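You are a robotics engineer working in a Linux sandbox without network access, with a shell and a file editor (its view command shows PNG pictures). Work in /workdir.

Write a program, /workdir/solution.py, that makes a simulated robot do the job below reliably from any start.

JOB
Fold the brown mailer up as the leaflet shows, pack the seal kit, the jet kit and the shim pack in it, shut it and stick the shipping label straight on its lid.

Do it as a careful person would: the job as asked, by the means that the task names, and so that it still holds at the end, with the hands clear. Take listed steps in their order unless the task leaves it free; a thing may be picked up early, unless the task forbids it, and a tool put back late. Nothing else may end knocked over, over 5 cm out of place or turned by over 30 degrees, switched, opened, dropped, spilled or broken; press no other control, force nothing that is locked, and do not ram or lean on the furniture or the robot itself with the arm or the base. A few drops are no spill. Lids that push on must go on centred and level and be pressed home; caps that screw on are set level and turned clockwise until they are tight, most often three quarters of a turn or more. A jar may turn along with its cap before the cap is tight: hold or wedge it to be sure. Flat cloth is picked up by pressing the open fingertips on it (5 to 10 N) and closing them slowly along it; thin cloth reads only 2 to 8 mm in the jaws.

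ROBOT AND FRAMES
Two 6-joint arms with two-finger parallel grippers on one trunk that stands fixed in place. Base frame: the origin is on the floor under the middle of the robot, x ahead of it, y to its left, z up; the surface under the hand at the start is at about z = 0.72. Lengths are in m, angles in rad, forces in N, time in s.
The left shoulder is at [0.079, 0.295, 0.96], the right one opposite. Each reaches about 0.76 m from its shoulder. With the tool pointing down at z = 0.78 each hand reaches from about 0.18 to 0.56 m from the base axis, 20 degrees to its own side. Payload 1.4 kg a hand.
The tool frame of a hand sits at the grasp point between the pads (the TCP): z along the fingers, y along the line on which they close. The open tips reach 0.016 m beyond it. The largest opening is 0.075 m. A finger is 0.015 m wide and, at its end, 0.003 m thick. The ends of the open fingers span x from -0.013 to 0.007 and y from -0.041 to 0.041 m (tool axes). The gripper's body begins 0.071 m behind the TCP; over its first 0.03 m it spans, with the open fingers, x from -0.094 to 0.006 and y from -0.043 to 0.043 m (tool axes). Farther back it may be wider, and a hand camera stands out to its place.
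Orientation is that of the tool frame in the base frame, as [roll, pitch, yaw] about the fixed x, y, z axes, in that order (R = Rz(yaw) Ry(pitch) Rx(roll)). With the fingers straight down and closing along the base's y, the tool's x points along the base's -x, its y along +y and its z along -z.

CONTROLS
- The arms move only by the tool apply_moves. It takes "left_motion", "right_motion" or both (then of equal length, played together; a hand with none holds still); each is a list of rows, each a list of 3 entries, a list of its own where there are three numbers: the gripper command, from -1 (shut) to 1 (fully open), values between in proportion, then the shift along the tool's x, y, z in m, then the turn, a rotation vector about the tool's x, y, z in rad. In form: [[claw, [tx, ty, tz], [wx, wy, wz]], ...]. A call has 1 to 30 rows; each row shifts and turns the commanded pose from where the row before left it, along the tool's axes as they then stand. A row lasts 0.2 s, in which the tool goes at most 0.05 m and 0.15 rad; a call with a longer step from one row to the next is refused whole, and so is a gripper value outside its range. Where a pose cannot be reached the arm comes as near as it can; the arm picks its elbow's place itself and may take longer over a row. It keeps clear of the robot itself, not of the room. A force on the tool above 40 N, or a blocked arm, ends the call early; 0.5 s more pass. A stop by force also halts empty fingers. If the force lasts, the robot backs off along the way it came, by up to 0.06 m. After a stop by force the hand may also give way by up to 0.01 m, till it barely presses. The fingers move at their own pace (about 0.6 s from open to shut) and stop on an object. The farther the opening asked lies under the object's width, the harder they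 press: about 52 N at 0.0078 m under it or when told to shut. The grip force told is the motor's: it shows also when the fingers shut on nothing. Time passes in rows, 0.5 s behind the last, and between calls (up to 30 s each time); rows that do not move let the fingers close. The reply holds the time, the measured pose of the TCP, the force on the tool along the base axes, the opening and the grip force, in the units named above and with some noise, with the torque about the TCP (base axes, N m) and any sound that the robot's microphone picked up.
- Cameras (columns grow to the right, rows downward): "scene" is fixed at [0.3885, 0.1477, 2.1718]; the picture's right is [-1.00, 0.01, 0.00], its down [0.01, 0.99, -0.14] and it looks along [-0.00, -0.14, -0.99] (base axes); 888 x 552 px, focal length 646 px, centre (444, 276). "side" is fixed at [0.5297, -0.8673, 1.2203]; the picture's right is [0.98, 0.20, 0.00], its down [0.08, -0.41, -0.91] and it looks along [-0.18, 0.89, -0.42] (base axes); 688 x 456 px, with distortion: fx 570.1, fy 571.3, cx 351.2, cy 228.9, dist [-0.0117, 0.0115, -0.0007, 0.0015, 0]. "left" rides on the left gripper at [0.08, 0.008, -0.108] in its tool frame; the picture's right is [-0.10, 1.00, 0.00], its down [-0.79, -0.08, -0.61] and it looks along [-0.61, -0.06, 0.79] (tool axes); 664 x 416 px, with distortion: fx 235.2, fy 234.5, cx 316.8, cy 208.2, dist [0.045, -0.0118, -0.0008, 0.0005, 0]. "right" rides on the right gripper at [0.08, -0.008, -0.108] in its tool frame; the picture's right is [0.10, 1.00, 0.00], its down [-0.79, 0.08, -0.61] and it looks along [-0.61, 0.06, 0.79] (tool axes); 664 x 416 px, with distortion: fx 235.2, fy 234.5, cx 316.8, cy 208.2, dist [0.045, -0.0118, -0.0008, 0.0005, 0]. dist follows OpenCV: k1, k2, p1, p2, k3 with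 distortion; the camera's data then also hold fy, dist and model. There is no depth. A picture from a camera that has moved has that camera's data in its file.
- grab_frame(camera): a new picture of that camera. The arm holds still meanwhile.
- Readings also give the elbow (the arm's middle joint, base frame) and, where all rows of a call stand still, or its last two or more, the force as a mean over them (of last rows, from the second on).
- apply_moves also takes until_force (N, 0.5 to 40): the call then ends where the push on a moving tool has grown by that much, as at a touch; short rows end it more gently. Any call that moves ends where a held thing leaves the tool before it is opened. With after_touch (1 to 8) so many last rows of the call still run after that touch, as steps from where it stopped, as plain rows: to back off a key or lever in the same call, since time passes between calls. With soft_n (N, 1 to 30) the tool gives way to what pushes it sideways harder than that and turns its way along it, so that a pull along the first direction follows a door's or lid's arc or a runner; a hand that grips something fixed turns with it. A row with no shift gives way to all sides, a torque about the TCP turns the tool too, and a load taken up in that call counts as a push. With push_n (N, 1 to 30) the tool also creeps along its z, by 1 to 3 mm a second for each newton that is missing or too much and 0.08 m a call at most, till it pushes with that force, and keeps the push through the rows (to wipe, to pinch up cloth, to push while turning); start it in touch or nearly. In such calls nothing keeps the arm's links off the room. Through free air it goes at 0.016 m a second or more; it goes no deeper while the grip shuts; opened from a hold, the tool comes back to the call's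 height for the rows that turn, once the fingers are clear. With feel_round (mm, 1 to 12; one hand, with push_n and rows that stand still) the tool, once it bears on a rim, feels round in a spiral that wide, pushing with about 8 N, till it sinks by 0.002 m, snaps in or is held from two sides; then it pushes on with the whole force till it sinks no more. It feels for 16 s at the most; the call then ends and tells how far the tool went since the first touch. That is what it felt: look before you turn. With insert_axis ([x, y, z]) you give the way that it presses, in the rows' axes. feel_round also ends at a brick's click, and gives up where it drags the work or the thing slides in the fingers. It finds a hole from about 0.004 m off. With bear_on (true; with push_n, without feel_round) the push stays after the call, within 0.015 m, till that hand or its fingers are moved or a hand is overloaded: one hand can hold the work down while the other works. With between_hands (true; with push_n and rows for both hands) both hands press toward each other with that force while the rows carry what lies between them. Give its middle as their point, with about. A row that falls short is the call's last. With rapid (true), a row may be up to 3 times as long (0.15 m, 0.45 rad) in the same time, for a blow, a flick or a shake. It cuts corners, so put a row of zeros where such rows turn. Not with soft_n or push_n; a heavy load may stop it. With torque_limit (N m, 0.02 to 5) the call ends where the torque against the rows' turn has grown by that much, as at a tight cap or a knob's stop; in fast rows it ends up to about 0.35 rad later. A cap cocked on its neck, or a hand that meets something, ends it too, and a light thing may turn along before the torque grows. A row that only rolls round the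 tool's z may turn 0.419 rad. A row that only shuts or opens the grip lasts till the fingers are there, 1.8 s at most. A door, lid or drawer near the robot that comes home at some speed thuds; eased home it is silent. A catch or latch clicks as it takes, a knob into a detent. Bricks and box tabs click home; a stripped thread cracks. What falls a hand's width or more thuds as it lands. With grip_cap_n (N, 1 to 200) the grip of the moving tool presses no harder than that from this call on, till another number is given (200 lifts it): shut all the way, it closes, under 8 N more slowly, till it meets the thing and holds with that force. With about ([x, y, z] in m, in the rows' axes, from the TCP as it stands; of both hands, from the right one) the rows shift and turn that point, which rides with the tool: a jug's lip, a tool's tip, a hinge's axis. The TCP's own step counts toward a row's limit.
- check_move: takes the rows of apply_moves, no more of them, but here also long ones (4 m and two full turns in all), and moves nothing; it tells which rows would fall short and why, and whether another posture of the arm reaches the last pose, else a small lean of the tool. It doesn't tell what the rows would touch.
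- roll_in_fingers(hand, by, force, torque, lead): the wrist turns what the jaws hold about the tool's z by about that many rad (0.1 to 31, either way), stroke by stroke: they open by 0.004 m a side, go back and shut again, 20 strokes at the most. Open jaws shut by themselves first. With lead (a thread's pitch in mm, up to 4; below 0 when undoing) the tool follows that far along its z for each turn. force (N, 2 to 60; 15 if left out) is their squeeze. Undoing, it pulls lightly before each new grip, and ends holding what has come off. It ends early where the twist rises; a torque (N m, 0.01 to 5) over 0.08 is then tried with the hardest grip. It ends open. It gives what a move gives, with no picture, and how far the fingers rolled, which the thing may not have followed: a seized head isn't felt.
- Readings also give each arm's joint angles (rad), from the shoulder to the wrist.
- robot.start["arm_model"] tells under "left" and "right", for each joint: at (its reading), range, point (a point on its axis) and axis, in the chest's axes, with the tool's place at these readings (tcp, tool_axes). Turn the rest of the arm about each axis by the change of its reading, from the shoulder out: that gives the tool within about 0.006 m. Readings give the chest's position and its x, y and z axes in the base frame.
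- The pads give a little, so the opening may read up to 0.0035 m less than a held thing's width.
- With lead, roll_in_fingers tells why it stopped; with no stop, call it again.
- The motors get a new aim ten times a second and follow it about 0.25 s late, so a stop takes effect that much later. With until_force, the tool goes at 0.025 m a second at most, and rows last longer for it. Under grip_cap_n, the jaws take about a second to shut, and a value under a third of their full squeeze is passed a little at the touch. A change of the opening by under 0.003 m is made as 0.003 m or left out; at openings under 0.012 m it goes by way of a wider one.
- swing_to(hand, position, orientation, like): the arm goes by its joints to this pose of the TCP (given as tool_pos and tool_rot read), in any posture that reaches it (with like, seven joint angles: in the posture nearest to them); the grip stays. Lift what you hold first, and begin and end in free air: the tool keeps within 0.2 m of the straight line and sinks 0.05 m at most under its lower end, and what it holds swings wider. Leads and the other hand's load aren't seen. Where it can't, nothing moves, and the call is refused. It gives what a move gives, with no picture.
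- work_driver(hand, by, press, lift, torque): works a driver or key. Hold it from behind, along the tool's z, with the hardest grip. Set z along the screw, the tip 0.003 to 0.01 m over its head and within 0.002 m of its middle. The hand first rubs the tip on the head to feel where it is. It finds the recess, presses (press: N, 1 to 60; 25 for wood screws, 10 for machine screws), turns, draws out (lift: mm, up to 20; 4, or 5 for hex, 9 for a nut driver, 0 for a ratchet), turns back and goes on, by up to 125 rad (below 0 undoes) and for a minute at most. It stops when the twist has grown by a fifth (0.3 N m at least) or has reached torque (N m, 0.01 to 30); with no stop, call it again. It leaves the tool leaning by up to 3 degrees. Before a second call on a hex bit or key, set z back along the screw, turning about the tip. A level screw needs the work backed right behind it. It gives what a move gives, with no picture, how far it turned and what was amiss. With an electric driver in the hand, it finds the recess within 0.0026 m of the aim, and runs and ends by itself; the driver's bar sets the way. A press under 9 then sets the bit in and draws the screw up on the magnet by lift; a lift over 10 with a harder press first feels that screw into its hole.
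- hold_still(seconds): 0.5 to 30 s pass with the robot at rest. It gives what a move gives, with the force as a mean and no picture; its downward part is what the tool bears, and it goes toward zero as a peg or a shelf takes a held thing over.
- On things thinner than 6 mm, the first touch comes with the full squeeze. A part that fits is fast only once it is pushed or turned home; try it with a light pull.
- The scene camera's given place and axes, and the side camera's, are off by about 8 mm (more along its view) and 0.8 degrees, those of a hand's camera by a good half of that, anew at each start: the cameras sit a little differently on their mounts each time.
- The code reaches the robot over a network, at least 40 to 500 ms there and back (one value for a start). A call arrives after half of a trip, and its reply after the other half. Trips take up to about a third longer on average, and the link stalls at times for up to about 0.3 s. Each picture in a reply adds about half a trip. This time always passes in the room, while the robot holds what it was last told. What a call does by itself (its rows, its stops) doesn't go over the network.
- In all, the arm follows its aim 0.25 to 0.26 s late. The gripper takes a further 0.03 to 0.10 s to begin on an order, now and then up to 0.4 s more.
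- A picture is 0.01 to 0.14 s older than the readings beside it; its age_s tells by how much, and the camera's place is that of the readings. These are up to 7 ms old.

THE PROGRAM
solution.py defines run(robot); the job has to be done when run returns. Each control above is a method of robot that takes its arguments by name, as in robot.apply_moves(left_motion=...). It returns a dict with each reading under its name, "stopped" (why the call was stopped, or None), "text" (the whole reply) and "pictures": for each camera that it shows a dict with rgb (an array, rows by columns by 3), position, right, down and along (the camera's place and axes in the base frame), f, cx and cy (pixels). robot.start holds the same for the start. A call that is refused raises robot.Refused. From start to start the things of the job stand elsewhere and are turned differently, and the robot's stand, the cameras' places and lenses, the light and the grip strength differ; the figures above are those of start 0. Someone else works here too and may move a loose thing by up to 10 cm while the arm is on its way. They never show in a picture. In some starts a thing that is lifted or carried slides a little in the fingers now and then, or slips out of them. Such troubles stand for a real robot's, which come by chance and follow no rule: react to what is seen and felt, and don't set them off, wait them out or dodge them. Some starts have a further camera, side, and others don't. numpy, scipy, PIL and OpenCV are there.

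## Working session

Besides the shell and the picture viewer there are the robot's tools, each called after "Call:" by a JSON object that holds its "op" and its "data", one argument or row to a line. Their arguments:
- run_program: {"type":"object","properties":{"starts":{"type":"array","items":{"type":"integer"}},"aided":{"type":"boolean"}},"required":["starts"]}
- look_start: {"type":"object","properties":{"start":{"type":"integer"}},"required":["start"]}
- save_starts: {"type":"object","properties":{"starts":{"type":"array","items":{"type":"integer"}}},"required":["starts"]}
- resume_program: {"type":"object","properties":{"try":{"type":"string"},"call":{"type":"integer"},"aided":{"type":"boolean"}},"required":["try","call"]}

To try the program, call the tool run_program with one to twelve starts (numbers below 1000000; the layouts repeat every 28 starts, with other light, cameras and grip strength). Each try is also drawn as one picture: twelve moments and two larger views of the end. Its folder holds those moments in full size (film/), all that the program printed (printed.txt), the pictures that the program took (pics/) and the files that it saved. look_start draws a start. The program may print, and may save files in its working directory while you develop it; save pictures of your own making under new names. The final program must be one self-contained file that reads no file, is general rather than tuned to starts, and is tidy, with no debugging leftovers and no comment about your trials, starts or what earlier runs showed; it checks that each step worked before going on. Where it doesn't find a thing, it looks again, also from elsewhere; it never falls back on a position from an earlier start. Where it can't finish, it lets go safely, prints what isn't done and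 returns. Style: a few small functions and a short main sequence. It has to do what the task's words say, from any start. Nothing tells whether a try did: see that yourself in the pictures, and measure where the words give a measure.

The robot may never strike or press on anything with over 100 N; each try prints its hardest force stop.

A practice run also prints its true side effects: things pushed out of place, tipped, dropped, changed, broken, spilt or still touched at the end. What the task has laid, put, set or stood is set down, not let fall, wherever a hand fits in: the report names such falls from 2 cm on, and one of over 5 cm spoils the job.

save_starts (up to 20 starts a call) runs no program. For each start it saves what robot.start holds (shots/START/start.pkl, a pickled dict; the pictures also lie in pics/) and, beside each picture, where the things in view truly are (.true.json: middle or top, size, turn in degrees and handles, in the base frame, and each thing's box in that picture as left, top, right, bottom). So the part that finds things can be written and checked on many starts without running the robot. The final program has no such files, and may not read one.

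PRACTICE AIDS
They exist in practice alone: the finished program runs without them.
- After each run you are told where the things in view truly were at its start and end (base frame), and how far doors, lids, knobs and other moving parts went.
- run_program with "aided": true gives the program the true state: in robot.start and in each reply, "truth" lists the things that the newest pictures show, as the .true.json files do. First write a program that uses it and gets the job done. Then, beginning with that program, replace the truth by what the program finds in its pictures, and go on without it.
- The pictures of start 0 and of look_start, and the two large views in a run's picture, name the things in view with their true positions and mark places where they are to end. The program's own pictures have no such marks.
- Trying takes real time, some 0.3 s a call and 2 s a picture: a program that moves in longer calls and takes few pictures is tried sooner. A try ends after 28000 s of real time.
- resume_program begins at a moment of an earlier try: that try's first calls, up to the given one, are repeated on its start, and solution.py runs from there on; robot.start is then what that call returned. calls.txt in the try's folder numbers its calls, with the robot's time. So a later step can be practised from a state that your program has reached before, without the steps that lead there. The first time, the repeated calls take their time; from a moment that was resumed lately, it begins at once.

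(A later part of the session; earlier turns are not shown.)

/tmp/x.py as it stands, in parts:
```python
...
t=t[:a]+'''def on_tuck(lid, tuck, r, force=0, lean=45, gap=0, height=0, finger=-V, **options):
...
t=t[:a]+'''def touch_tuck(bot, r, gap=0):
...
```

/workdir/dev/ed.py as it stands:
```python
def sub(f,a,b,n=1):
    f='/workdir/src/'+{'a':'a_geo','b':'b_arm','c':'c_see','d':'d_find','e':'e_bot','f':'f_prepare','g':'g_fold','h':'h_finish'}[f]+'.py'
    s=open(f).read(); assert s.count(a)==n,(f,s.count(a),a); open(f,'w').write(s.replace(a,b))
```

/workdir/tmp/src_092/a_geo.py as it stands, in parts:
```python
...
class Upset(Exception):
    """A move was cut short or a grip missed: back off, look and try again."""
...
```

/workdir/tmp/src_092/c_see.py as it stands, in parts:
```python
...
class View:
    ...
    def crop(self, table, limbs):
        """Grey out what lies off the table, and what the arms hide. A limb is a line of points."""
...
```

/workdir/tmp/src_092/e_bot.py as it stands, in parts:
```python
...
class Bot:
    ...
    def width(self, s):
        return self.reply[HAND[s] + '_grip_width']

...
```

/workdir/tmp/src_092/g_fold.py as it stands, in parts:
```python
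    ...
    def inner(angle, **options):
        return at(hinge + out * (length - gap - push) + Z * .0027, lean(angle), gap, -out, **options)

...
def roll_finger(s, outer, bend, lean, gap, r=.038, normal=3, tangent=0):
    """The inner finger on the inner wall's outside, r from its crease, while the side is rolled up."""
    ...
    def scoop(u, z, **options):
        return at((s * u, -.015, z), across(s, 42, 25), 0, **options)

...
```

View /workdir/runs/092_start13/film.png

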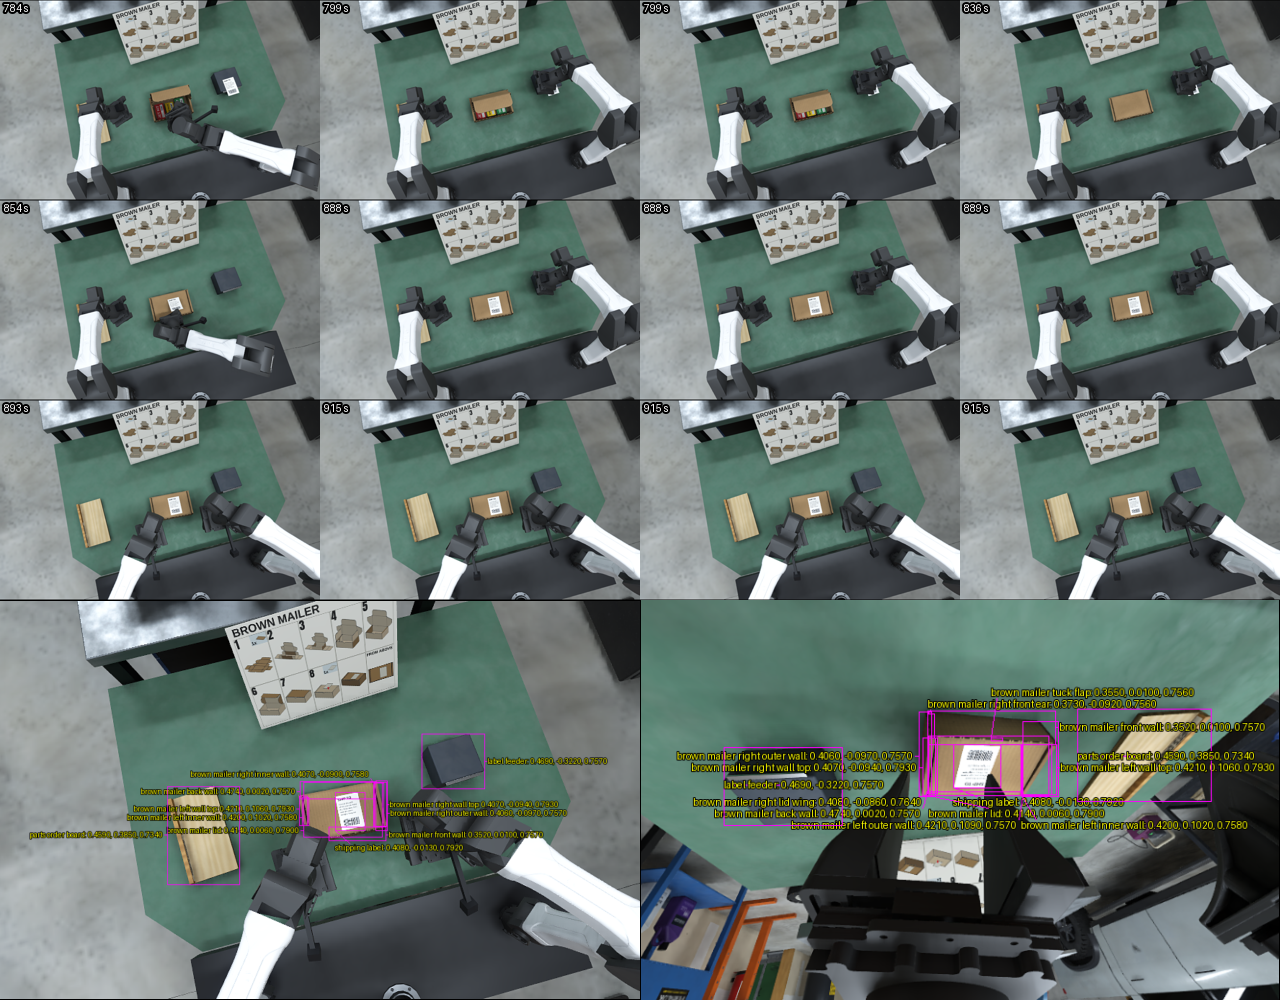

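```bash
cd /workdir; ls runs/092_start13/pics | tr '\n' ' '; python - <<'EOF'
from PIL import Image
import glob
fs=sorted(glob.glob('/workdir/runs/092_start13/pics/*_side.png'))
ims=[Image.open(f).crop((200,180,480,380)).resize((560,400),Image.LANCZOS) for f in (fs[-8],fs[-6],fs[-3],fs[-1])]
o=Image.new('RGB',(1120,800))
for i,m in enumerate(ims): o.paste(m,(i%2*560,i//2*400))
o.save('/workdir/tmp/t.png')
EOF
dev/lg 083_start10 9 9 | cut -c1-170 | head -24
```

```text
403_scene.json 403_scene.png 404_right.json 404_right.png 405_left.json 405_left.png 422_scene.json 422_scene.png 423_right.json 423_right.png 424_left.json 424_left.png 426_side.json 426_side.png 427_right.json 427_right.png 431_side.json 431_side.png 433_side.json 433_side.png 434_scene.json 434_scene.png 436_side.json 436_side.png 439_side.json 439_side.png 441_side.json 441_side.png 443_side.json 443_side.png 445_side.json 445_side.png 447_side.json 447_side.png 449_side.json 449_side.png 451_side.json 451_side.png 453_side.json 453_side.png 454_scene.json 454_scene.png 455_right.json 455_right.png 456_left.json 456_left.png 457_scene.json 457_scene.png 459_scene.json 459_scene.png 463_left.json 463_left.png 470_scene.json 470_scene.png ==== 9 roll the left side call 230 sim 464 real 825
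234 470s take_ear:1058 R 100,68,57 e1,1,2 F1,-2,-0 w2 M-1,14,2/1 rbe=90 B=36
235 473s act:1254 R 100,27,45 e1,-2,-0 F-1,1,4 w2 M-1,15,1/1 B=82
   LOOK#21 pic80 390,-10/-87.0 moved 0,2/0.7 err -14,0/-1.0 B 83>81(82)
239 480s roll_side:1208 L -197,-13,37 e6,2,7 F-0,2,-0 w0 R 98,22,43 e-4,-3,0 F0,-1,5 w2 M-1,11,2/2 B=84 liw=53 lwt=4 low=4
240 483s roll_side:1217 L -115,4,97 e9,-4,1 F-3,-1,-2 w30 R 96,23,44 e-6,-2,1 F1,-1,3 w2 M-2,9,2/3 rbe=92 low=-2
241 484s roll_side:1217 L -106,-10,68 e-2,-18,-14 F-1,-1,-0 w60 R 87,21,43 e-14,-3,1 F2,0,4 w2 M-7,2,4/7/T2 row=2 rbe=95 lwt=-1
242 486s roll_side:1217 L -117,-16,35 e-26,-24,-21 F-3,-1,0 w65 R 86,20,43 e-16,-3,2 F1,-1,10 w2 M-8,-1,4/9/T1 liw=38
243 487s roll_side:1217 L -125,-8,18 e-33,-16,-14 F-1,-1,0 w50 R 94,21,45 e-7,-1,5 F-1,0,8 w2 M-5,6,4/5/T2 rfe=89 rbe=93
244 488s roll_side:1217 L -108,5,19 e-9,-3,-2 F-1,-1,-1 w20 R 94,21,44 e-7,-1,4 F-0,-1,9 w2 M-5,6,4/5/T2 lbe=78 lfe=80
245 491s roll_side:1219 L -100,26,22 e2,4,2 F-2,-0,0 w2 M-3,9,4/3/T2 B=86 lbe=90 low=-0
246 494s latch_side:1227 L -106,24,14 e-4,2,-1 F1,3,5 w14 M-2,9,3/3/T2 lbe=86 lfe=76
247 497s latch_side:1232 L -102,23,11 e0,1,-4 F-2,3,19 w3 M-2,8,3/3/T1 lbe=88 lfe=86
248 499s latch_side:1233 L -109,20,5 e-7,-2,-10 F-0,3,12 w14 M-2,6,1/3 rfe=87 lbe=80 lfe=75
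249 503s latch_side:1232 L -102,19,4 e0,-3,-11 F0,-2,17 w2 M-3,5,1/3 lbe=90 lfe=88
250 505s latch_side:1233 L -105,18,3 e-3,-4,-12 F2,3,15 w13 M-2,5,1/3 lfe=80
251 508s latch_side:1232 L -102,17,3 e-0,-5,-12 F-2,1,20 w2 M-3,5,1/4 lfe=88
252 510s latch_side:1233 L -104,17,3 e-2,-5,-12 F0,1,17 w14 M-2,5,1/3
253 514s latch_side:1232 L -102,16,3 e-0,-6,-12 F-1,-1,21 w2 M-2,5,1/3
254 516s latch_side:1233 L -108,15,2 e-6,-7,-13 F0,4,17 w14 M-2,5,1/4 lfe=79
255 519s latch_side:1232 L -104,16,2 e-2,-6,-13 F1,0,22 w2 M-2,5,1/3 lfe=88
256 521s latch_side:1233 L -106,15,2 e-4,-7,-13 F2,2,19 w15 M-2,5,1/3 lfe=86
257 525s latch_side:1232 L -104,15,1 e-2,-7,-14 F0,-1,21 w2 M-3,6,1/3 lfe=88
258 527s latch_side:1233 L -106,15,2 e-4,-7,-13 F0,-0,20 w15 M-3,6,1/3 lfe=86
```

View /workdir/tmp/t.png

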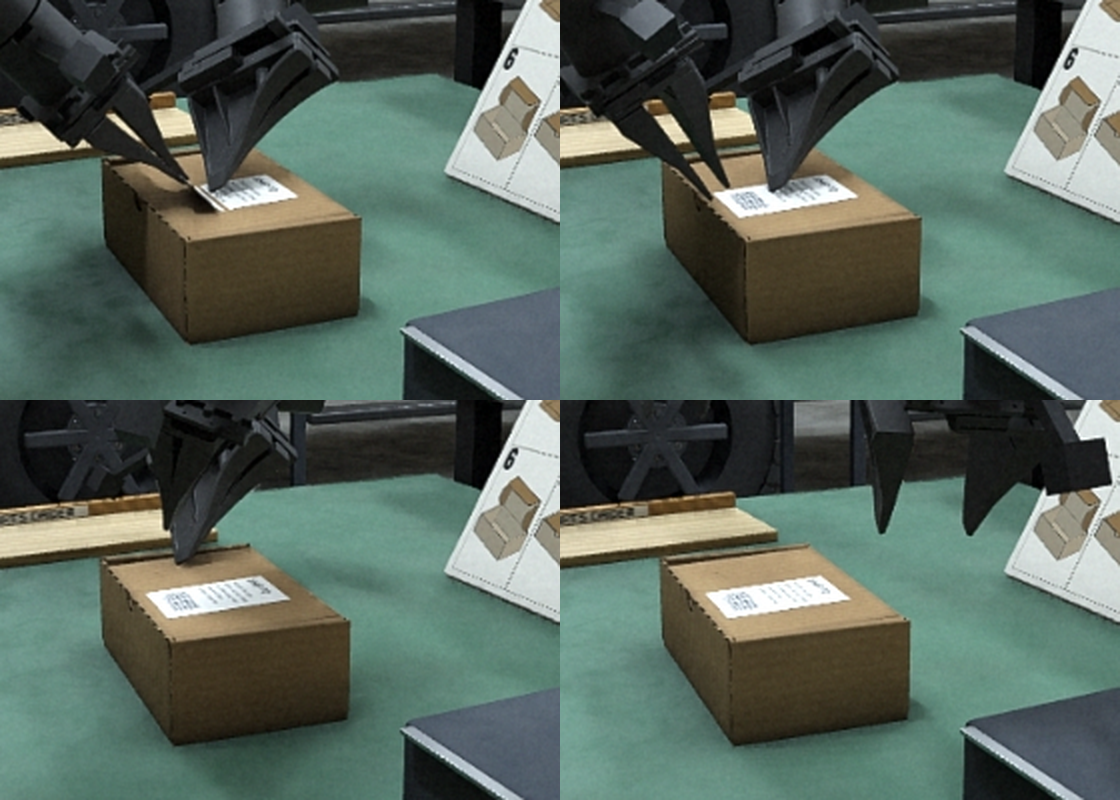

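```bash
cd /workdir; for d in runs/083_start*; do echo "== $d $(grep -E 'LOOK.*(liw|riw) ' $d/log.txt | sed -E 's/.*((l|r)iw [0-9>()?]+).*/\1/' | tr '\n' ' ' | cut -c1-150)"; grep -A1 "roll_side:1208" $d/log.txt | head -5 | grep -v "^--" | sed -E 's/^[0-9]+ [0-9]+s [a-z_]*\/roll_side://; s/ F[-0-9,]+//g; s/ [LR] [-0-9,]+ e[-0-9,]+ w[0-9]+ M/ M/' | cut -c1-110; done
```

```text
== runs/083_start0 riw 11>12(13) riw 23>25(26) liw 11>12(12) liw 23>25(25) liw 95>67(70) liw 67>58(70) 
1208 L -195,-15,37 e9,-0,7 w0 M6,12,2/0 B=84 liw=46 lwt=8 low=7
1217 L -114,3,97 e10,-5,1 w30 M5,11,2/1 liw=36 rbe=91 lwt=6 low=84
== runs/083_start10 riw 11>13(14) riw 24>26(27) liw 11>2(3) liw 13>14(16) liw 25>39(38) liw 95>32(38) liw 32>29(38) liw 95>28(39) liw 28>29(39) liw 95>29(39) 
1208 L -197,-13,37 e6,2,7 w0 M-1,11,2/2 B=84 liw=53 lwt=4 low=4
1217 L -115,4,97 e9,-4,1 w30 M-2,9,2/3 rbe=92 low=-2
1208 L -197,-12,36 e6,3,6 w0 M-3,13,2/1 B=87 liw=53 lwt=4 low=6
1217 L -114,4,98 e9,-4,1 w30 M-4,11,2/2 low=-1
== runs/083_start13 riw 11>10(12) riw 21>24(25) liw 11>5(6) liw 16>19(20) liw 95>95(85) riw 95>95(92?) 
1208 L -198,-17,35 e5,-2,5 w0 M-4,-3,2/1 liw=42 lwt=10 B=84 low=7
1217 L -117,-1,93 e7,-9,-3 w30 M-6,-2,2/1 liw=28 lwt=5 low=87
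1208 R 196,-12,38 e-8,3,8 w0 M-3,2,1/0 row=7 rwt=8 riw=46
1217 R 116,5,98 e-8,-3,2 w30 M-3,2,1/0 row=85 rwt=6 riw=37
== runs/083_start18 riw 11>13(13) riw 24>25(26) liw 11>14(14) liw 25>27(28) liw 95>64(70) 
1208 L -197,-12,37 e6,3,7 w0 M1,1,2/0 liw=47 lwt=8 low=6 B=83
1217 L -115,6,99 e9,-2,2 w30 M-2,2,1/0 liw=42 low=85
== runs/083_start19 riw 11>9(11) riw 20>22(22) liw 11>13(12) liw 24>25(25) liw 95>97(87) riw 95>97(89?) 
1208 L -197,-11,35 e7,4,5 w0 M-5,10,1/1 B=85 low=6 lwt=8 liw=45
1217 L -116,5,96 e8,-2,-0 w30 M-7,12,1/0 low=84 rbe=89 lwt=6 liw=37
1208 R 199,-13,40 e-5,2,10 w0 M-4,11,1/0 row=7 rwt=9 riw=43
1217 R 115,2,103 e-9,-5,6 w30 M-4,12,1/1 row=81 riw=38
== runs/083_start2 riw 11>13(13) riw 24>25(25) liw 11>11(12) liw 22>24(24) liw 95>95(90) riw 95>68(71) 
1208 L -198,-12,38 e6,3,8 w0 M-4,2,2/2 low=8 B=84 lwt=9 liw=45
1217 L -117,4,98 e7,-4,2 w30 M-6,2,2/2 low=85 lwt=6 liw=35
1208 R 197,-15,36 e-6,0,6 w0 M-3,5,1/0 row=6 rwt=8 riw=46
1217 R 119,1,95 e-5,-7,-1 w30 M-3,6,1/1 row=83 rwt=6 riw=37
== runs/083_start23 riw 11>13(13) riw 24>25(26) liw 11>13(13) liw 24>24(24) liw 95>95(87) riw 95>95(94) 
1208 L -196,-13,37 e7,3,7 w0 M4,-1,1/1 B=86 low=7 lwt=8 liw=45
1217 L -116,3,96 e7,-5,-1 w30 M3,-1,2/2 low=85 lwt=6 liw=35
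1208 R 199,-12,35 e-5,3,5 w0 M5,1,1/0 row=6 rwt=8 riw=46
1217 R 120,5,96 e-4,-3,-0 w30 M5,1,1/0 row=80 riw=40
== runs/083_start24 riw 11>3(4) riw 14>14(15) riw 25>25(26) liw 11>13(13) liw 24>25(25) liw 95>97(96) riw 95>95(89?) 
1208 L -199,-12,36 e5,3,6 w0 M-2,9,2/1 liw=44 lwt=8 low=7 B=84
1217 L -118,5,97 e6,-3,0 w30 M-4,11,1/0 liw=37 lwt=6 low=84
1208 R 197,-14,39 e-6,1,9 w0 M-2,12,1/1 riw=47 rwt=8 row=7
1217 R 116,3,99 e-8,-5,3 w30 M-2,12,1/1 riw=42 row=82 rfe=89
== runs/083_start25 riw 11>12(13) riw 23>26(26) liw 11>7(6) liw 18>19(19) liw 95>95(86) riw 95>66(74) 
1208 L -197,-12,36 e6,3,6 w0 M-3,3,2/1 B=84 low=6 lwt=10 liw=42
1217 L -116,4,97 e8,-4,1 w30 M-5,4,2/1 low=88 lwt=6 liw=28
1208 R 195,-12,40 e-9,3,11 w0 M-3,8,1/0 row=8 rwt=8 riw=46
1217 R 114,2,102 e-10,-6,6 w30 M-3,8,1/0 row=81 riw=41
== runs/083_start4 riw 11>13(13) riw 24>25(26) liw 11>13(13) liw 24>25(26) liw 95>60(70) liw 60>58(70) 
1208 L -197,-13,37 e6,2,7 w0 M1,-10,1/0 low=6 lwt=8 liw=47 B=83
1217 L -117,2,98 e7,-5,2 w30 M-1,-10,1/0 low=81 liw=41
== runs/083_start5 riw 11>10(12) riw 21>23(24) liw 11>13(14) liw 24>26(27) liw 95>95(87) riw 95>98(88?) 
1208 L -197,-16,39 e6,-1,9 w0 M-1,-6,2/1 B=84 low=7 liw=46 lwt=8
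1217 L -116,5,101 e8,-3,5 w30 M-3,-4,2/1 low=79 liw=44
1208 R 197,-11,38 e-7,4,8 w0 M1,-3,1/0 row=8 rwt=9 riw=45
1217 R 115,5,99 e-9,-3,3 w30 M1,-3,1/0 row=84 rfe=89 rwt=6 riw=36
== runs/083_start7 riw 11>13(12) riw 24>23(24) liw 11>13(14) liw 24>26(26) liw 95>63(68) liw 63>61(68) 
1208 L -199,-11,36 e5,4,6 w0 M-3,-2,3/2 liw=46 rfe=94 lwt=7 low=5
1217 L -118,6,96 e6,-2,-0 w30 M-3,-3,3/3/T1 liw=37 lwt=5 low=85 rbe=92
```

```bash
cd /workdir; dev/lg 083_start10 3 3 | cut -c1-150 | tail -32
```

```text
59 97s straddle:997 R 195,1,32 e12,1,7 F0,-1,1 w74 M-10,16,2/0 rwt=0 riw=14
60 99s straddle:1000 R 208,-1,62 e-0,-1,-2 F1,-4,0 w75 M-13,16,2/0
   LOOK#3 pic28 303,-5/-87.8 moved 0,11/-0.7 err -15,-3/-0.8 riw 11>13(14)
65 108s straddle:982 R 220,2,7 e-0,2,3 F1,-2,7 w74 M-2,15,2/1
66 109s straddle:985 R 198,0,7 e-2,1,3 F2,-2,4 w75 M-10,16,2/-0
67 111s straddle:993 R 199,-0,4 e13,0,2 F7,-0,21 w72 M-11,16,2/-0 riw=16
68 114s straddle:995 R 190,2,26 e11,2,1 F0,4,15 w60 M-13,17,2/-0 riw=62
69 115s straddle:997 R 194,2,34 e15,2,9 F0,0,-1 w75 M-14,16,2/-0 riw=27
70 117s straddle:1000 R 205,-1,62 e1,-1,-1 F1,-3,-0 w75 M-15,16,2/-0
   LOOK#4 pic31 304,9/-88.6 moved 1,14/-0.7 err -14,-2/-0.6 riw 24>26(27)
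75 126s straddle:982 L -220,2,6 e1,2,2 F-1,1,8 w75 M-2,14,2/1
76 127s straddle:985 L -203,1,5 e-1,1,2 F-3,-3,6 w75 M6,16,2/1
77 134s straddle:993 L -202,0,2 e-12,0,1 F-7,-0,21 w74 M6,16,2/1
78 136s straddle:995 L -185,-1,19 e-1,-1,-6 F1,3,13 w50 M6,15,2/1 liw=3
79 137s straddle:997 L -194,-1,31 e-11,-1,6 F-2,-1,2 w75 M6,15,2/1
80 140s straddle:1000 L -209,1,62 e-1,1,-2 F0,-2,-1 w75 M7,15,2/1
   LOOK#5 pic34 305,0/-88.1 moved 1,-9/0.5 err -14,-2/-0.1 liw 11>2(3)
85 149s straddle:982 L -223,2,5 e-1,2,1 F-1,-2,8 w75 M-1,14,2/0
86 150s straddle:985 L -202,0,6 e-1,0,2 F-3,-0,3 w75 M6,16,2/1
87 152s straddle:993 L -203,-0,2 e-13,-0,0 F-8,0,20 w73 M6,16,2/1
88 154s straddle:995 L -195,-0,26 e-12,-0,1 F-2,2,14 w64 M7,16,2/1 liw=44 lwt=2
89 156s straddle:997 L -196,-1,31 e-13,-1,6 F-3,-2,2 w74 M11,16,2/1 liw=16 lwt=-0
90 158s straddle:1000 L -208,-1,62 e1,-1,-1 F1,2,0 w75 M12,16,2/1
   LOOK#6 pic37 307,-13/-87.2 moved 2,-14/1.0 err -14,-2/-0.2 liw 13>14(16)
95 167s straddle:982 L -220,2,6 e-1,2,2 F-0,1,6 w74 M-2,14,2/0
96 168s straddle:985 L -203,0,6 e-3,0,2 F-3,1,4 w75 M4,15,2/1
97 170s straddle:993 L -202,-1,2 e-12,-1,1 F-6,1,20 w72 M6,15,2/1 liw=20
98 172s straddle:995 L -183,-1,18 e-0,-1,-7 F0,1,14 w45 M6,14,1/1 liw=80 lwt=8
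99 174s straddle:997 L -195,-0,31 e-11,-0,6 F1,2,0 w75 M6,15,2/1 liw=38 lwt=0
100 176s straddle:1000 L -209,-1,62 e-1,-1,-1 F1,0,2 w75 M7,15,2/1
   LOOK#7 pic40 307,-21/-86.8 moved 0,-8/0.3 err -15,-1/-0.8 liw 25>39(38)
==== 4 fold the back ears call 101 sim 180 real 290
```

```bash
cd /workdir; for st in 3 4 6; do echo step $st; for s in 0 2 4 5 7 10 13 18 19 23 24 25; do dev/lg 083_start$s/ $st $st | grep "straddle:995" | sed -E 's/.*(UPSET).*/U/; s/.* (w[0-9]+) M[^ ]+ ?(.*)/\1:\2/' | sed -E 's/ ?(lwt|rwt|B|low|row)=[-0-9]+//g; s/[a-zA-Z]+=//' | tr '\n' ' '; echo -n "| "; done; echo; done
```

```text
step 3
| | | | | | | | | | | | 
step 4
| | | | | | | | | | | | 
step 6
| | | | | | | | | | | | sed: can't read /workdir/runs/083_start0/*/log.txt: No such file or directory
sed: can't read /workdir/runs/083_start2/*/log.txt: No such file or directory
sed: can't read /workdir/runs/083_start4/*/log.txt: No such file or directory
sed: can't read /workdir/runs/083_start5/*/log.txt: No such file or directory
sed: can't read /workdir/runs/083_start7/*/log.txt: No such file or directory
sed: can't read /workdir/runs/083_start10/*/log.txt: No such file or directory
sed: can't read /workdir/runs/083_start13/*/log.txt: No such file or directory
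sed: can't read /workdir/runs/083_start18/*/log.txt: No such file or directory
sed: can't read /workdir/runs/083_start19/*/log.txt: No such file or directory
sed: can't read /workdir/runs/083_start23/*/log.txt: No such file or directory
sed: can't read /workdir/runs/083_start24/*/log.txt: No such file or directory
sed: can't read /workdir/runs/083_start25/*/log.txt: No such file or directory
sed: can't read /workdir/runs/083_start0/*/log.txt: No such file or directory
sed: can't read /workdir/runs/083_start2/*/log.txt: No such file or directory
sed: can't read /workdir/runs/083_start4/*/log.txt: No such file or directory
sed: can't read /workdir/runs/083_start5/*/log.txt: No such file or directory
sed: can't read /workdir/runs/083_start7/*/log.txt: No such file or directory
sed: can't read /workdir/runs/083_start10/*/log.txt: No such file or directory
sed: can't read /workdir/runs/083_start13/*/log.txt: No such file or directory
sed: can't read /workdir/runs/083_start18/*/log.txt: No such file or directory
sed: can't read /workdir/runs/083_start19/*/log.txt: No such file or directory
sed: can't read /workdir/runs/083_start23/*/log.txt: No such file or directory
sed: can't read /workdir/runs/083_start24/*/log.txt: No such file or directory
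sed: can't read /workdir/runs/083_start25/*/log.txt: No such file or directory
sed: can't read /workdir/runs/083_start0/*/log.txt: No such file or directory
sed: can't read /workdir/runs/083_start2/*/log.txt: No such file or directory
sed: can't read /workdir/runs/083_start4/*/log.txt: No such file or directory
sed: can't read /workdir/runs/083_start5/*/log.txt: No such file or directory
sed: can't read /workdir/runs/083_start7/*/log.txt: No such file or directory
sed: can't read /workdir/runs/083_start10/*/log.txt: No such file or directory
sed: can't read /workdir/runs/083_start13/*/log.txt: No such file or directory
sed: can't read /workdir/runs/083_start18/*/log.txt: No such file or directory
sed: can't read /workdir/runs/083_start19/*/log.txt: No such file or directory
sed: can't read /workdir/runs/083_start23/*/log.txt: No such file or directory
sed: can't read /workdir/runs/083_start24/*/log.txt: No such file or directory
sed: can't read /workdir/runs/083_start25/*/log.txt: No such file or directory
```

```bash
cd /workdir; sed -i 's#/workdir/runs/$1\*/log.txt#/workdir/runs/$1/log.txt#' dev/lg; for st in 3 4 6; do echo step $st; for s in 0 2 4 5 7 10 13 18 19 23 24 25; do dev/lg 083_start$s $st $st | grep "straddle:995" | sed -E 's/.*(UPSET).*/U/; s/.* (w[0-9]+) M[^ ]+ ?(.*)/\1:\2/' | sed -E 's/ ?(lwt|rwt|B|low|row)=[-0-9]+//g; s/[a-zA-Z]+=//' | cut -c1-12| tr '\n' ' '; echo -n "| "; done; echo; done
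```

```text
step 3
w70: 37 w62:59 w65:40 w62:57 | w69: 37 w62:58 w70: 35 w63:56 | w70: 36 w62:58 w70: 37 w62:59 | w70: 34 w64:55 w70:38 w62:61 | w70:35 w63:55 w70:37 w61:59 | w70: 38 w60:62 w50:3 w64:44 w45:80 | w70: 35 w63:56 w55:6 w65:49 | w70: 36 w62:58 w70:38 w62:61 | w70: 33 w63:54 w70: 36 w66: 57 | w70: 37 w62:58 w70: 36 w63:56 | w49:4 w70:40 w62:60 w70:36 w62:57 | w65:40 w62:57 w55:6 w68: 48 | 
step 4
w34:15 w59:51 | w52:44 w57:47 | w59:52 w53:44 | w59:51 w60:51 | w53:46 w60:52 | w53:45 w53:45 | w53:45 w59:51 | w53:45 w54:47 | w53:44 w60:52 | w53:45 w53:44 | w60:51 w53:46 | w53:45 w57:49 | 
step 6
w55:13 w64:58 | w48:15 w62:63 | w47:15 | w52:15 w63:62 | w54:12 w64:58 | w40:13 170 !! strad U | w51:15 | w43:13 w64:57 | w53:10 w66:53 | w25:14 w60:67 | w51:15 | 144 !! strad U w63:60 | 
```

```bash
cd /workdir; cat > /tmp/x.py <<'EOF'
from ed import sub
sub('g',"""        tipped = inner(-top, force=-19 * Z, grip=0)
""","""        tipped = inner(-top, force=-19 * Z, grip=.79 * length)     # shut any further, the jaws would fold the flap too far
""")
sub('g',"[inner(-10, force=-19 * Z, grip=0), tipped,","[inner(-10, force=-19 * Z, grip=tipped.gap), tipped,")
sub('g',"scoop(.2215, .018, pace=.01, force=1.5 * Z + 2 * inward), scoop(.2035, .03, pace=.012, force=2 * Z + 2 * inward)]",
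        "scoop(.218, .013, pace=.01, force=1.5 * Z + 2 * inward), scoop(.2, .025, pace=.01, force=2 * Z + 2 * inward)]")
sub('g',"[(15, 45, 38, 0), (25, 42, 34, 0), (35, 42, 30, 0), (50, 42, 25, 0, .034), (65, 40, 20, 0, .03), (78, 42, 15, .03, .026)]",
        "[(15, 48, 38, 0), (25, 44, 34, 0), (35, 42, 30, 0), (50, 42, 25, 0), (65, 40, 20, 0), (78, 42, 15, .03, .026)]")
sub('g',"def roll_finger(s, outer, bend, lean, gap, r=.038,","def roll_finger(s, outer, bend, lean, gap, r=.029,")
sub('g',"""    if bot.width(s) > .02:
        raise Upset('the inner wall did not go in')""","""    if not .006 < bot.width(s) < .02:
        raise Upset('the inner wall did not go in')""")
sub('h',"""        for stage in (42, 76, .048, 3, 0), (42, 90, .048, 4.5, 0), (44, 103, .042, 5, 0), (49, 111, .036, 5, 1), (56, 112, .036, 5, 2), (63, 111, .036, 5, 2), (69, 109, .036, 4.5, 2):
""","""        for stage in [(42, 76, .048, 3, 0), (42, 90, .048, 4.5, 0), (44, 103, .042, 5, 0), (49, 110, .036, 5, 1.5),
                      (56, 111, .036, 4.5, 2.5), (63, 110, .036, 4.5, 2.5), (70, 108, .036, 4, 2.5)]:
""")
EOF
cd dev; PYTHONPATH=. python /tmp/x.py; cd ..; grep -h "roll_side:1219" runs/083_start*/log.txt | sed -E 's/.* (w[0-9]+) .*/\1/' | tr '\n' ' '; echo; grep -H "LOOK" runs/08[13]_start*/log.txt | awk '{split($6,a,"[,/]"); if (a[1]^2+a[2]^2>35^2) print}' | cut -c1-130 | head -20; cat src/f_prepare.py
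```

```text
w9 w2 w2 w2 w10 w10 w10 w10 w9 w9 w10 w10 w10 w10 w10 w10 w9 w11 w10 w9 w9 
runs/081_start2/log.txt:   LOOK#1 pic22 357,-74/-77.4 moved 22,-34/12.6 err -6,-4/-0.4 cpu 0.4
runs/081_start4/log.txt:   LOOK#1 pic22 349,-87/-88.9 moved 14,-47/1.1 err 8,1/0.1 cpu 0.4
runs/083_start18/log.txt:   LOOK#13 pic56 454,-42/-89.9 moved 35,4/0.3 err -3,-0/0.1 F 11>14(13?) rfe 0>0(0) lfe 0>0(0) cpu 2.0
runs/083_start19/log.txt:   LOOK#1 pic20 282,-61/-84.8 moved -28,-43/5.2 err -13,-4/-0.8 cpu 0.5
runs/083_start2/log.txt:   LOOK#1 pic20 357,-74/-77.1 moved 22,-34/12.9 err -7,-3/-1.1 cpu 0.5
runs/083_start23/log.txt:   LOOK#15 pic62 441,-40/-88.7 moved 43,7/0.6 err -2,5/0.3 F 11>14(14?) rfe 0>1(0) lfe 0>2(0) cpu 1.9
runs/083_start25/log.txt:   LOOK#13 pic56 472,77/-90.9 moved 50,-6/-0.6 err -8,-4/0.1 F 26>27(27?) rfe 1>2(0) lfe -0>1(0) cpu 1.8
runs/083_start4/log.txt:   LOOK#1 pic20 348,-74/-87.7 moved 13,-34/2.3 err 9,2/-0.7 cpu 0.5
# ---------------------------------------------------------------- making ready

def calibrate(bot):
    """Find the blank, and from pictures of it learn where the cameras and the fingertips truly are."""
    views = []
    for u, v, z, R in [(.25, 0, .17, lambda s: along(s, 20)), (.15, 0, .11, lambda s: across(s, 0, 35)),
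                       (.18, .12, .12, lambda s: across(s, 0, 20)), (.14, .12, .2, lambda s: along(s, 35, 0, 45)),
                       (.14, .05, .22, lambda s: along(s, 40, 30))]:
        centre = (np.clip(bot.state['x'], .33, .38), np.clip(bot.state['y'], -.08, .02), SQUARE)
        bot.go({s: [at((s * u, v, z), R(s)), at((s * u, v, z), R(s), rows=2)] for s in HAND}, dict.fromkeys(HAND, centre))
        if not views:
            views.append(bot.view())
            pose, _ = search(views[0], views[0].card, outlines({}), (.4, -.05, 0), .3, np.arange(-180, 180, 3), .005, border=3)
            bot.state.update(zip(POSE_SPREAD, pose))
        views += [bot.view(s) for s in HAND]
    state, spread = bot.state, {**POSE_SPREAD, **spread_of('scene', [.01] * 3 + [.8] * 3)}
    for name in HAND.values():
        mount = mount_shift([view for view in views if view.name == name])
        state.update(spread_of(name, [0] * 7 + [-1, .9, 0, 0, 0, *mount]))
        spread.update(spread_of(name, [.004, .004, .002, .4, .4, .4, .6, .4, .5, 2, 2, 4]))
    bot.state, agreeing = fit(views, state, spread, (30, 30, 20, 12, 8, 5, 3, 3))
    for arm in bot.arms.values():
        fix = corrections(bot.state, arm.name)
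        arm.shift, arm.offset = fix[:3], np.radians(fix[6:12])
    bot.table = table_outline(views[0].aim(bot.state))
    return min(agreeing) > 25


def survey(bot, *names):
    """Find these things from above, with the arms out of the way; what is hidden is sought with the arms elsewhere."""
    missing = list(names)
    for x, u in (.26, .11), (.22, .48), (.33, .25):
        bot.travel({s: at((x, -s * u, .25), rz(SQUARE) @ across(s, 10, 10), .05) for s in HAND})
        view = bot.view()
        bot.table = cv2.convexHull(np.vstack([bot.table, table_outline(view)]))
        view.crop(bot.table, [np.vstack([arm.chain(arm.q)[2], arm.tip(arm.q)[0]]) for arm in bot.arms.values()])
        for name in list(missing):
            if name == 'label':
                pose = find_label(view, (.5, -.38, 0), .25, 90, least=.85)
            elif name == 'board':
                pose = board_under_kits(view, bot.state) if bot.board_home is None else find_board(view, bot.state, bot.things[name], .2)
            else:
                pose = find_kit(view, name, (.45, .2, 0), .4)
            if pose is not None:
                bot.things[name] = pose
                missing.remove(name)
        if not missing:
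            return
    raise GiveUp(f'the {missing[0]} is not to be seen')


def size_up(bot):
    if not (calibrate(bot) or calibrate(bot)):
        raise GiveUp('the blank is not to be seen')
    survey(bot, 'label', 'board')
    bot.line = np.clip(feeder_side(bot.things['label']) + .31, -.04, .09)


def near(pose, target, distance, angle):
    return np.linalg.norm(pose[:2] - target[:2]) < distance and abs(wrap(pose[2] - target[2])) < angle


def path(pose, target, n=6):
    return np.linspace(pose, [*target[:2], pose[2] + wrap(target[2] - pose[2])], n)


def rail_grip(pose, end, sign, z=.017, gap=0, **options):
    """The left hand at the board's rail, towards that end of it, leaning as far as its reach asks."""
    tip = place((end * .04, RAIL, z), pose) - TABLE * Z
    ray, direction = tip[:2] - shoulder(-1), pose[2] + 90 - sign * 90
    lean = np.interp(np.linalg.norm(ray), [.4, .56], [6, 35])
    ahead = ray @ [cos(direction), sin(direction)] / np.linalg.norm(ray)
    return at(tip, heading(direction, lean * np.clip(3 * ahead, -.5, 1)), gap, **options)


def slide_board(bot, target):
    """Take the board by its rail and slide it there."""
    def ways(end, sign):
        poses = path(bot.things['board'], target)
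        over, down = (rail_grip(poses[0], end, sign, z, .036, pace=pace) for z, pace in ((.11, .035), (.017, .015)))
        return [[over, replace(over, rows=2)], [down, replace(down, rows=3), replace(down, gap=0, rows=5)],
                [rail_grip(pose, end, sign, pace=.015) for pose in [*poses, poses[-1], poses[-1]]],
                [rail_grip(poses[-1], end, sign, z, .036, rows=3) for z in (.017, .12)]]

    def radius(end):
        return np.linalg.norm(rail_grip(bot.things['board'], end, 1).tip[:2] - shoulder(-1))

    outward = 1 if cos(path(bot.things['board'], target, 3)[1, 2] + 10) > 0 else -1
    options = [(end, sign) for sign in (outward, -outward) for end in sorted((1, -1), key=radius)]
    bot.move(-1, bot.rise(-1))
    option = next((option for option in options if bot.can(-1, sum(ways(*option), []), WORLD)), None)
    if option is None:
        raise GiveUp('the board is out of reach')
    bot.move(-1, ways(*option)[0], WORLD)
    seen = find_board(bot.view(-1), bot.state, bot.things['board'], .03)
    if seen is None or not near(seen, bot.things['board'], .015, 6):
        raise Upset('the board is not where it was')
    bot.things['board'] = seen
    _, grip, slide, leave = ways(*option)
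    bot.move(-1, grip, WORLD, cap=30)
    if not .006 < bot.width(-1) < .018:
        raise Upset('missed the rail')
    if bot.board_home is None:
        bot.board_home = seen
    bot.things['board'] = target
    bot.move(-1, slide, WORLD)
    pull = np.zeros(3)
    for _ in range(4):
        lag = (slide[-1].tip - place(bot.felt(-1), bot.pose)) * [1, 1, 0]
        if np.linalg.norm(lag) > .006:
            pull += 170 * lag
            bot.move(-1, [replace(slide[-1], force=pull.copy(), rows=3)], WORLD)
    bot.move(-1, [replace(slide[-1], rows=2)] + leave, WORLD, cap=200)


def bring_board(bot, target, distance, angle):
    for tries_left in range(4, -1, -1):
        if near(bot.things['board'], target, distance, angle):
            return
        if not tries_left:
            raise GiveUp('the board does not move')
        try:
            slide_board(bot, target)
        except Upset:
            bot.back_off()
        survey(bot, 'board')


def park_board(bot):
    bring_board(bot, parking(bot.things['board'], bot.line, bot.table), .018, 8)
    bot.look()


def put_board_back(bot):
    if bot.board_home is not None:
        x, y = rim_of(BOARD[0], bot.board_home)
        room = (y + np.maximum(x - .49, 0) * 5).min() - .135
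        if room < bot.state['y']:
            bring_mailer(bot, bot.state['x'], room - .005)
        survey(bot, 'board')
        bring_board(bot, bot.board_home, .02, 10)


def drag(bot, target):
    """Press two closed grippers on the blank, or on the shut box, and slide it there."""
    def stance(s, pose, z=0., **options):
        tip = place(points[s] + z * Z, pose) - TABLE * Z
        out, front = np.interp(s * tip[1], [-.05, .15], [10, 25]), np.interp(tip[0], [.3, .52], [0, 28])
        return at(tip, rz(SQUARE) @ across(s, out, front), 0, **options)

    poses = path(bot.pose, target, 4)
    x, y, yaw = bot.pose
    if bot.state['lid'] > 45:
        points = {s: (s * .085, 0, LID_TOP) for s in HAND}
    elif bot.state['back wall'] > 5:
        points = {s: (s * .145, 0, .003) for s in HAND}
    else:
        points = {s: rz(-yaw) @ (max(.04, .31 - x), -s * .11 - y / 4, .003) for s in HAND}
    ways = {s: bot.rise(s, .12, WORLD) + [stance(s, poses[0], .09), stance(s, poses[0], .012), stance(s, poses[0], pace=.01),
                                          stance(s, poses[0], force=-10 * Z)] for s in HAND}
    bot.go(ways, dict.fromkeys(HAND, WORLD))
    bot.state.update(zip(POSE_SPREAD, poses[-1]))
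    pulls, poses = dict.fromkeys(HAND, 0), [*poses[1:], poses[-1]]
    for _ in range(4):
        lags = {s: rz(target[2]) @ (points[s] - bot.felt(s)) * [1, 1, 0] for s in HAND}
        lags = {s: lag * (np.linalg.norm(lag) > .004) for s, lag in lags.items()}
        if not np.any(list(lags.values())):
            break
        pulls = {s: .8 * pulls[s] + 4 * lag / (np.linalg.norm(lag) + .006) for s, lag in lags.items()}
        bot.go({s: [stance(s, pose, force=pulls[s] - 10 * Z, rows=3, pace=.015) for pose in poses] for s in HAND},
               dict.fromkeys(HAND, WORLD))
        poses = poses[-1:]


def bring_mailer(bot, x, y=None):
    target = np.array([x, bot.line if y is None else y, SQUARE])
    bot.until(lambda: near(bot.pose, target, .012, 3.5), lambda: drag(bot, target), [], 'the mailer does not move', 7)


def table_front(bot):
    return next(x for x in np.arange(.05, .4, .004) if cv2.pointPolygonTest(bot.table, (x, bot.line), False) > 0)
```

```bash
cd /workdir; dev/build "OPT.update()"; dev/mockall 2>&1 | cut -c1-330 | tail -40
```

```text
 0:t=941 1:t=930 2:t=937 3:t=938 4:t=935 5:t=934 6:t=943 7:t=944 8:t=940 9:t=947 10:t=938 11:t=924 12:t=939 13:t=943 14:t=935 15:t=943 16:t=955 17:t=939 18:t=919 19:t=939 20:t=939 21:t=938 22:t=941 23:t=951 24:t=938 25:t=942 26:t=938 27:t=937
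23:   2 drag:f170 slab 33 -1 10/12 7
25:   6 overfold_front_wall:g181 arms 12 4/5 8 5
0:   6 overfold_front_wall:g185 arms 12 3/10 8 5
1:   6 overfold_front_wall:g185 arms 11 3/10 8 5
3:   6 overfold_front_wall:g185 arms 11 3/10 8 5
6:   6 overfold_front_wall:g185 arms 11 3/10 8 5
7:   6 overfold_front_wall:g185 arms 10 3/10 8 5
13:   6 overfold_front_wall:g185 arms 11 3/10 8 5
15:   6 overfold_front_wall:g185 arms 11 3/10 8 5
17:   6 overfold_front_wall:g185 arms 11 3/10 8 5
21:   6 overfold_front_wall:g185 arms 11 3/10 8 5
24:   6 overfold_front_wall:g185 arms 11 3/10 8 5
25:   6 overfold_front_wall:g185 arms 9 2/10 8 5
2:   9 roll_side:g252 board 6 -1 body 16/26
10:   9 roll_side:g252 board 5 -1 fing 16/26
13:   9 roll_side:g252 board 6 -1 body 16/26
16:   9 roll_side:g252 board 4 -1 fing 16/26
23:   9 roll_side:g252 board 3 -1 fing 16/26
27:   9 roll_side:g252 board 8 -1 fing 16/26
8:   17 peel_label:h224 slab 33 1 19/37 9
19:   17 peel_label:h224 slab 31 1 19/37 9
23:   17 stick_label:h259 arms 10 4/31 5 1
23:   17 stick_label:h263 arms 4 2/6 8 12
```

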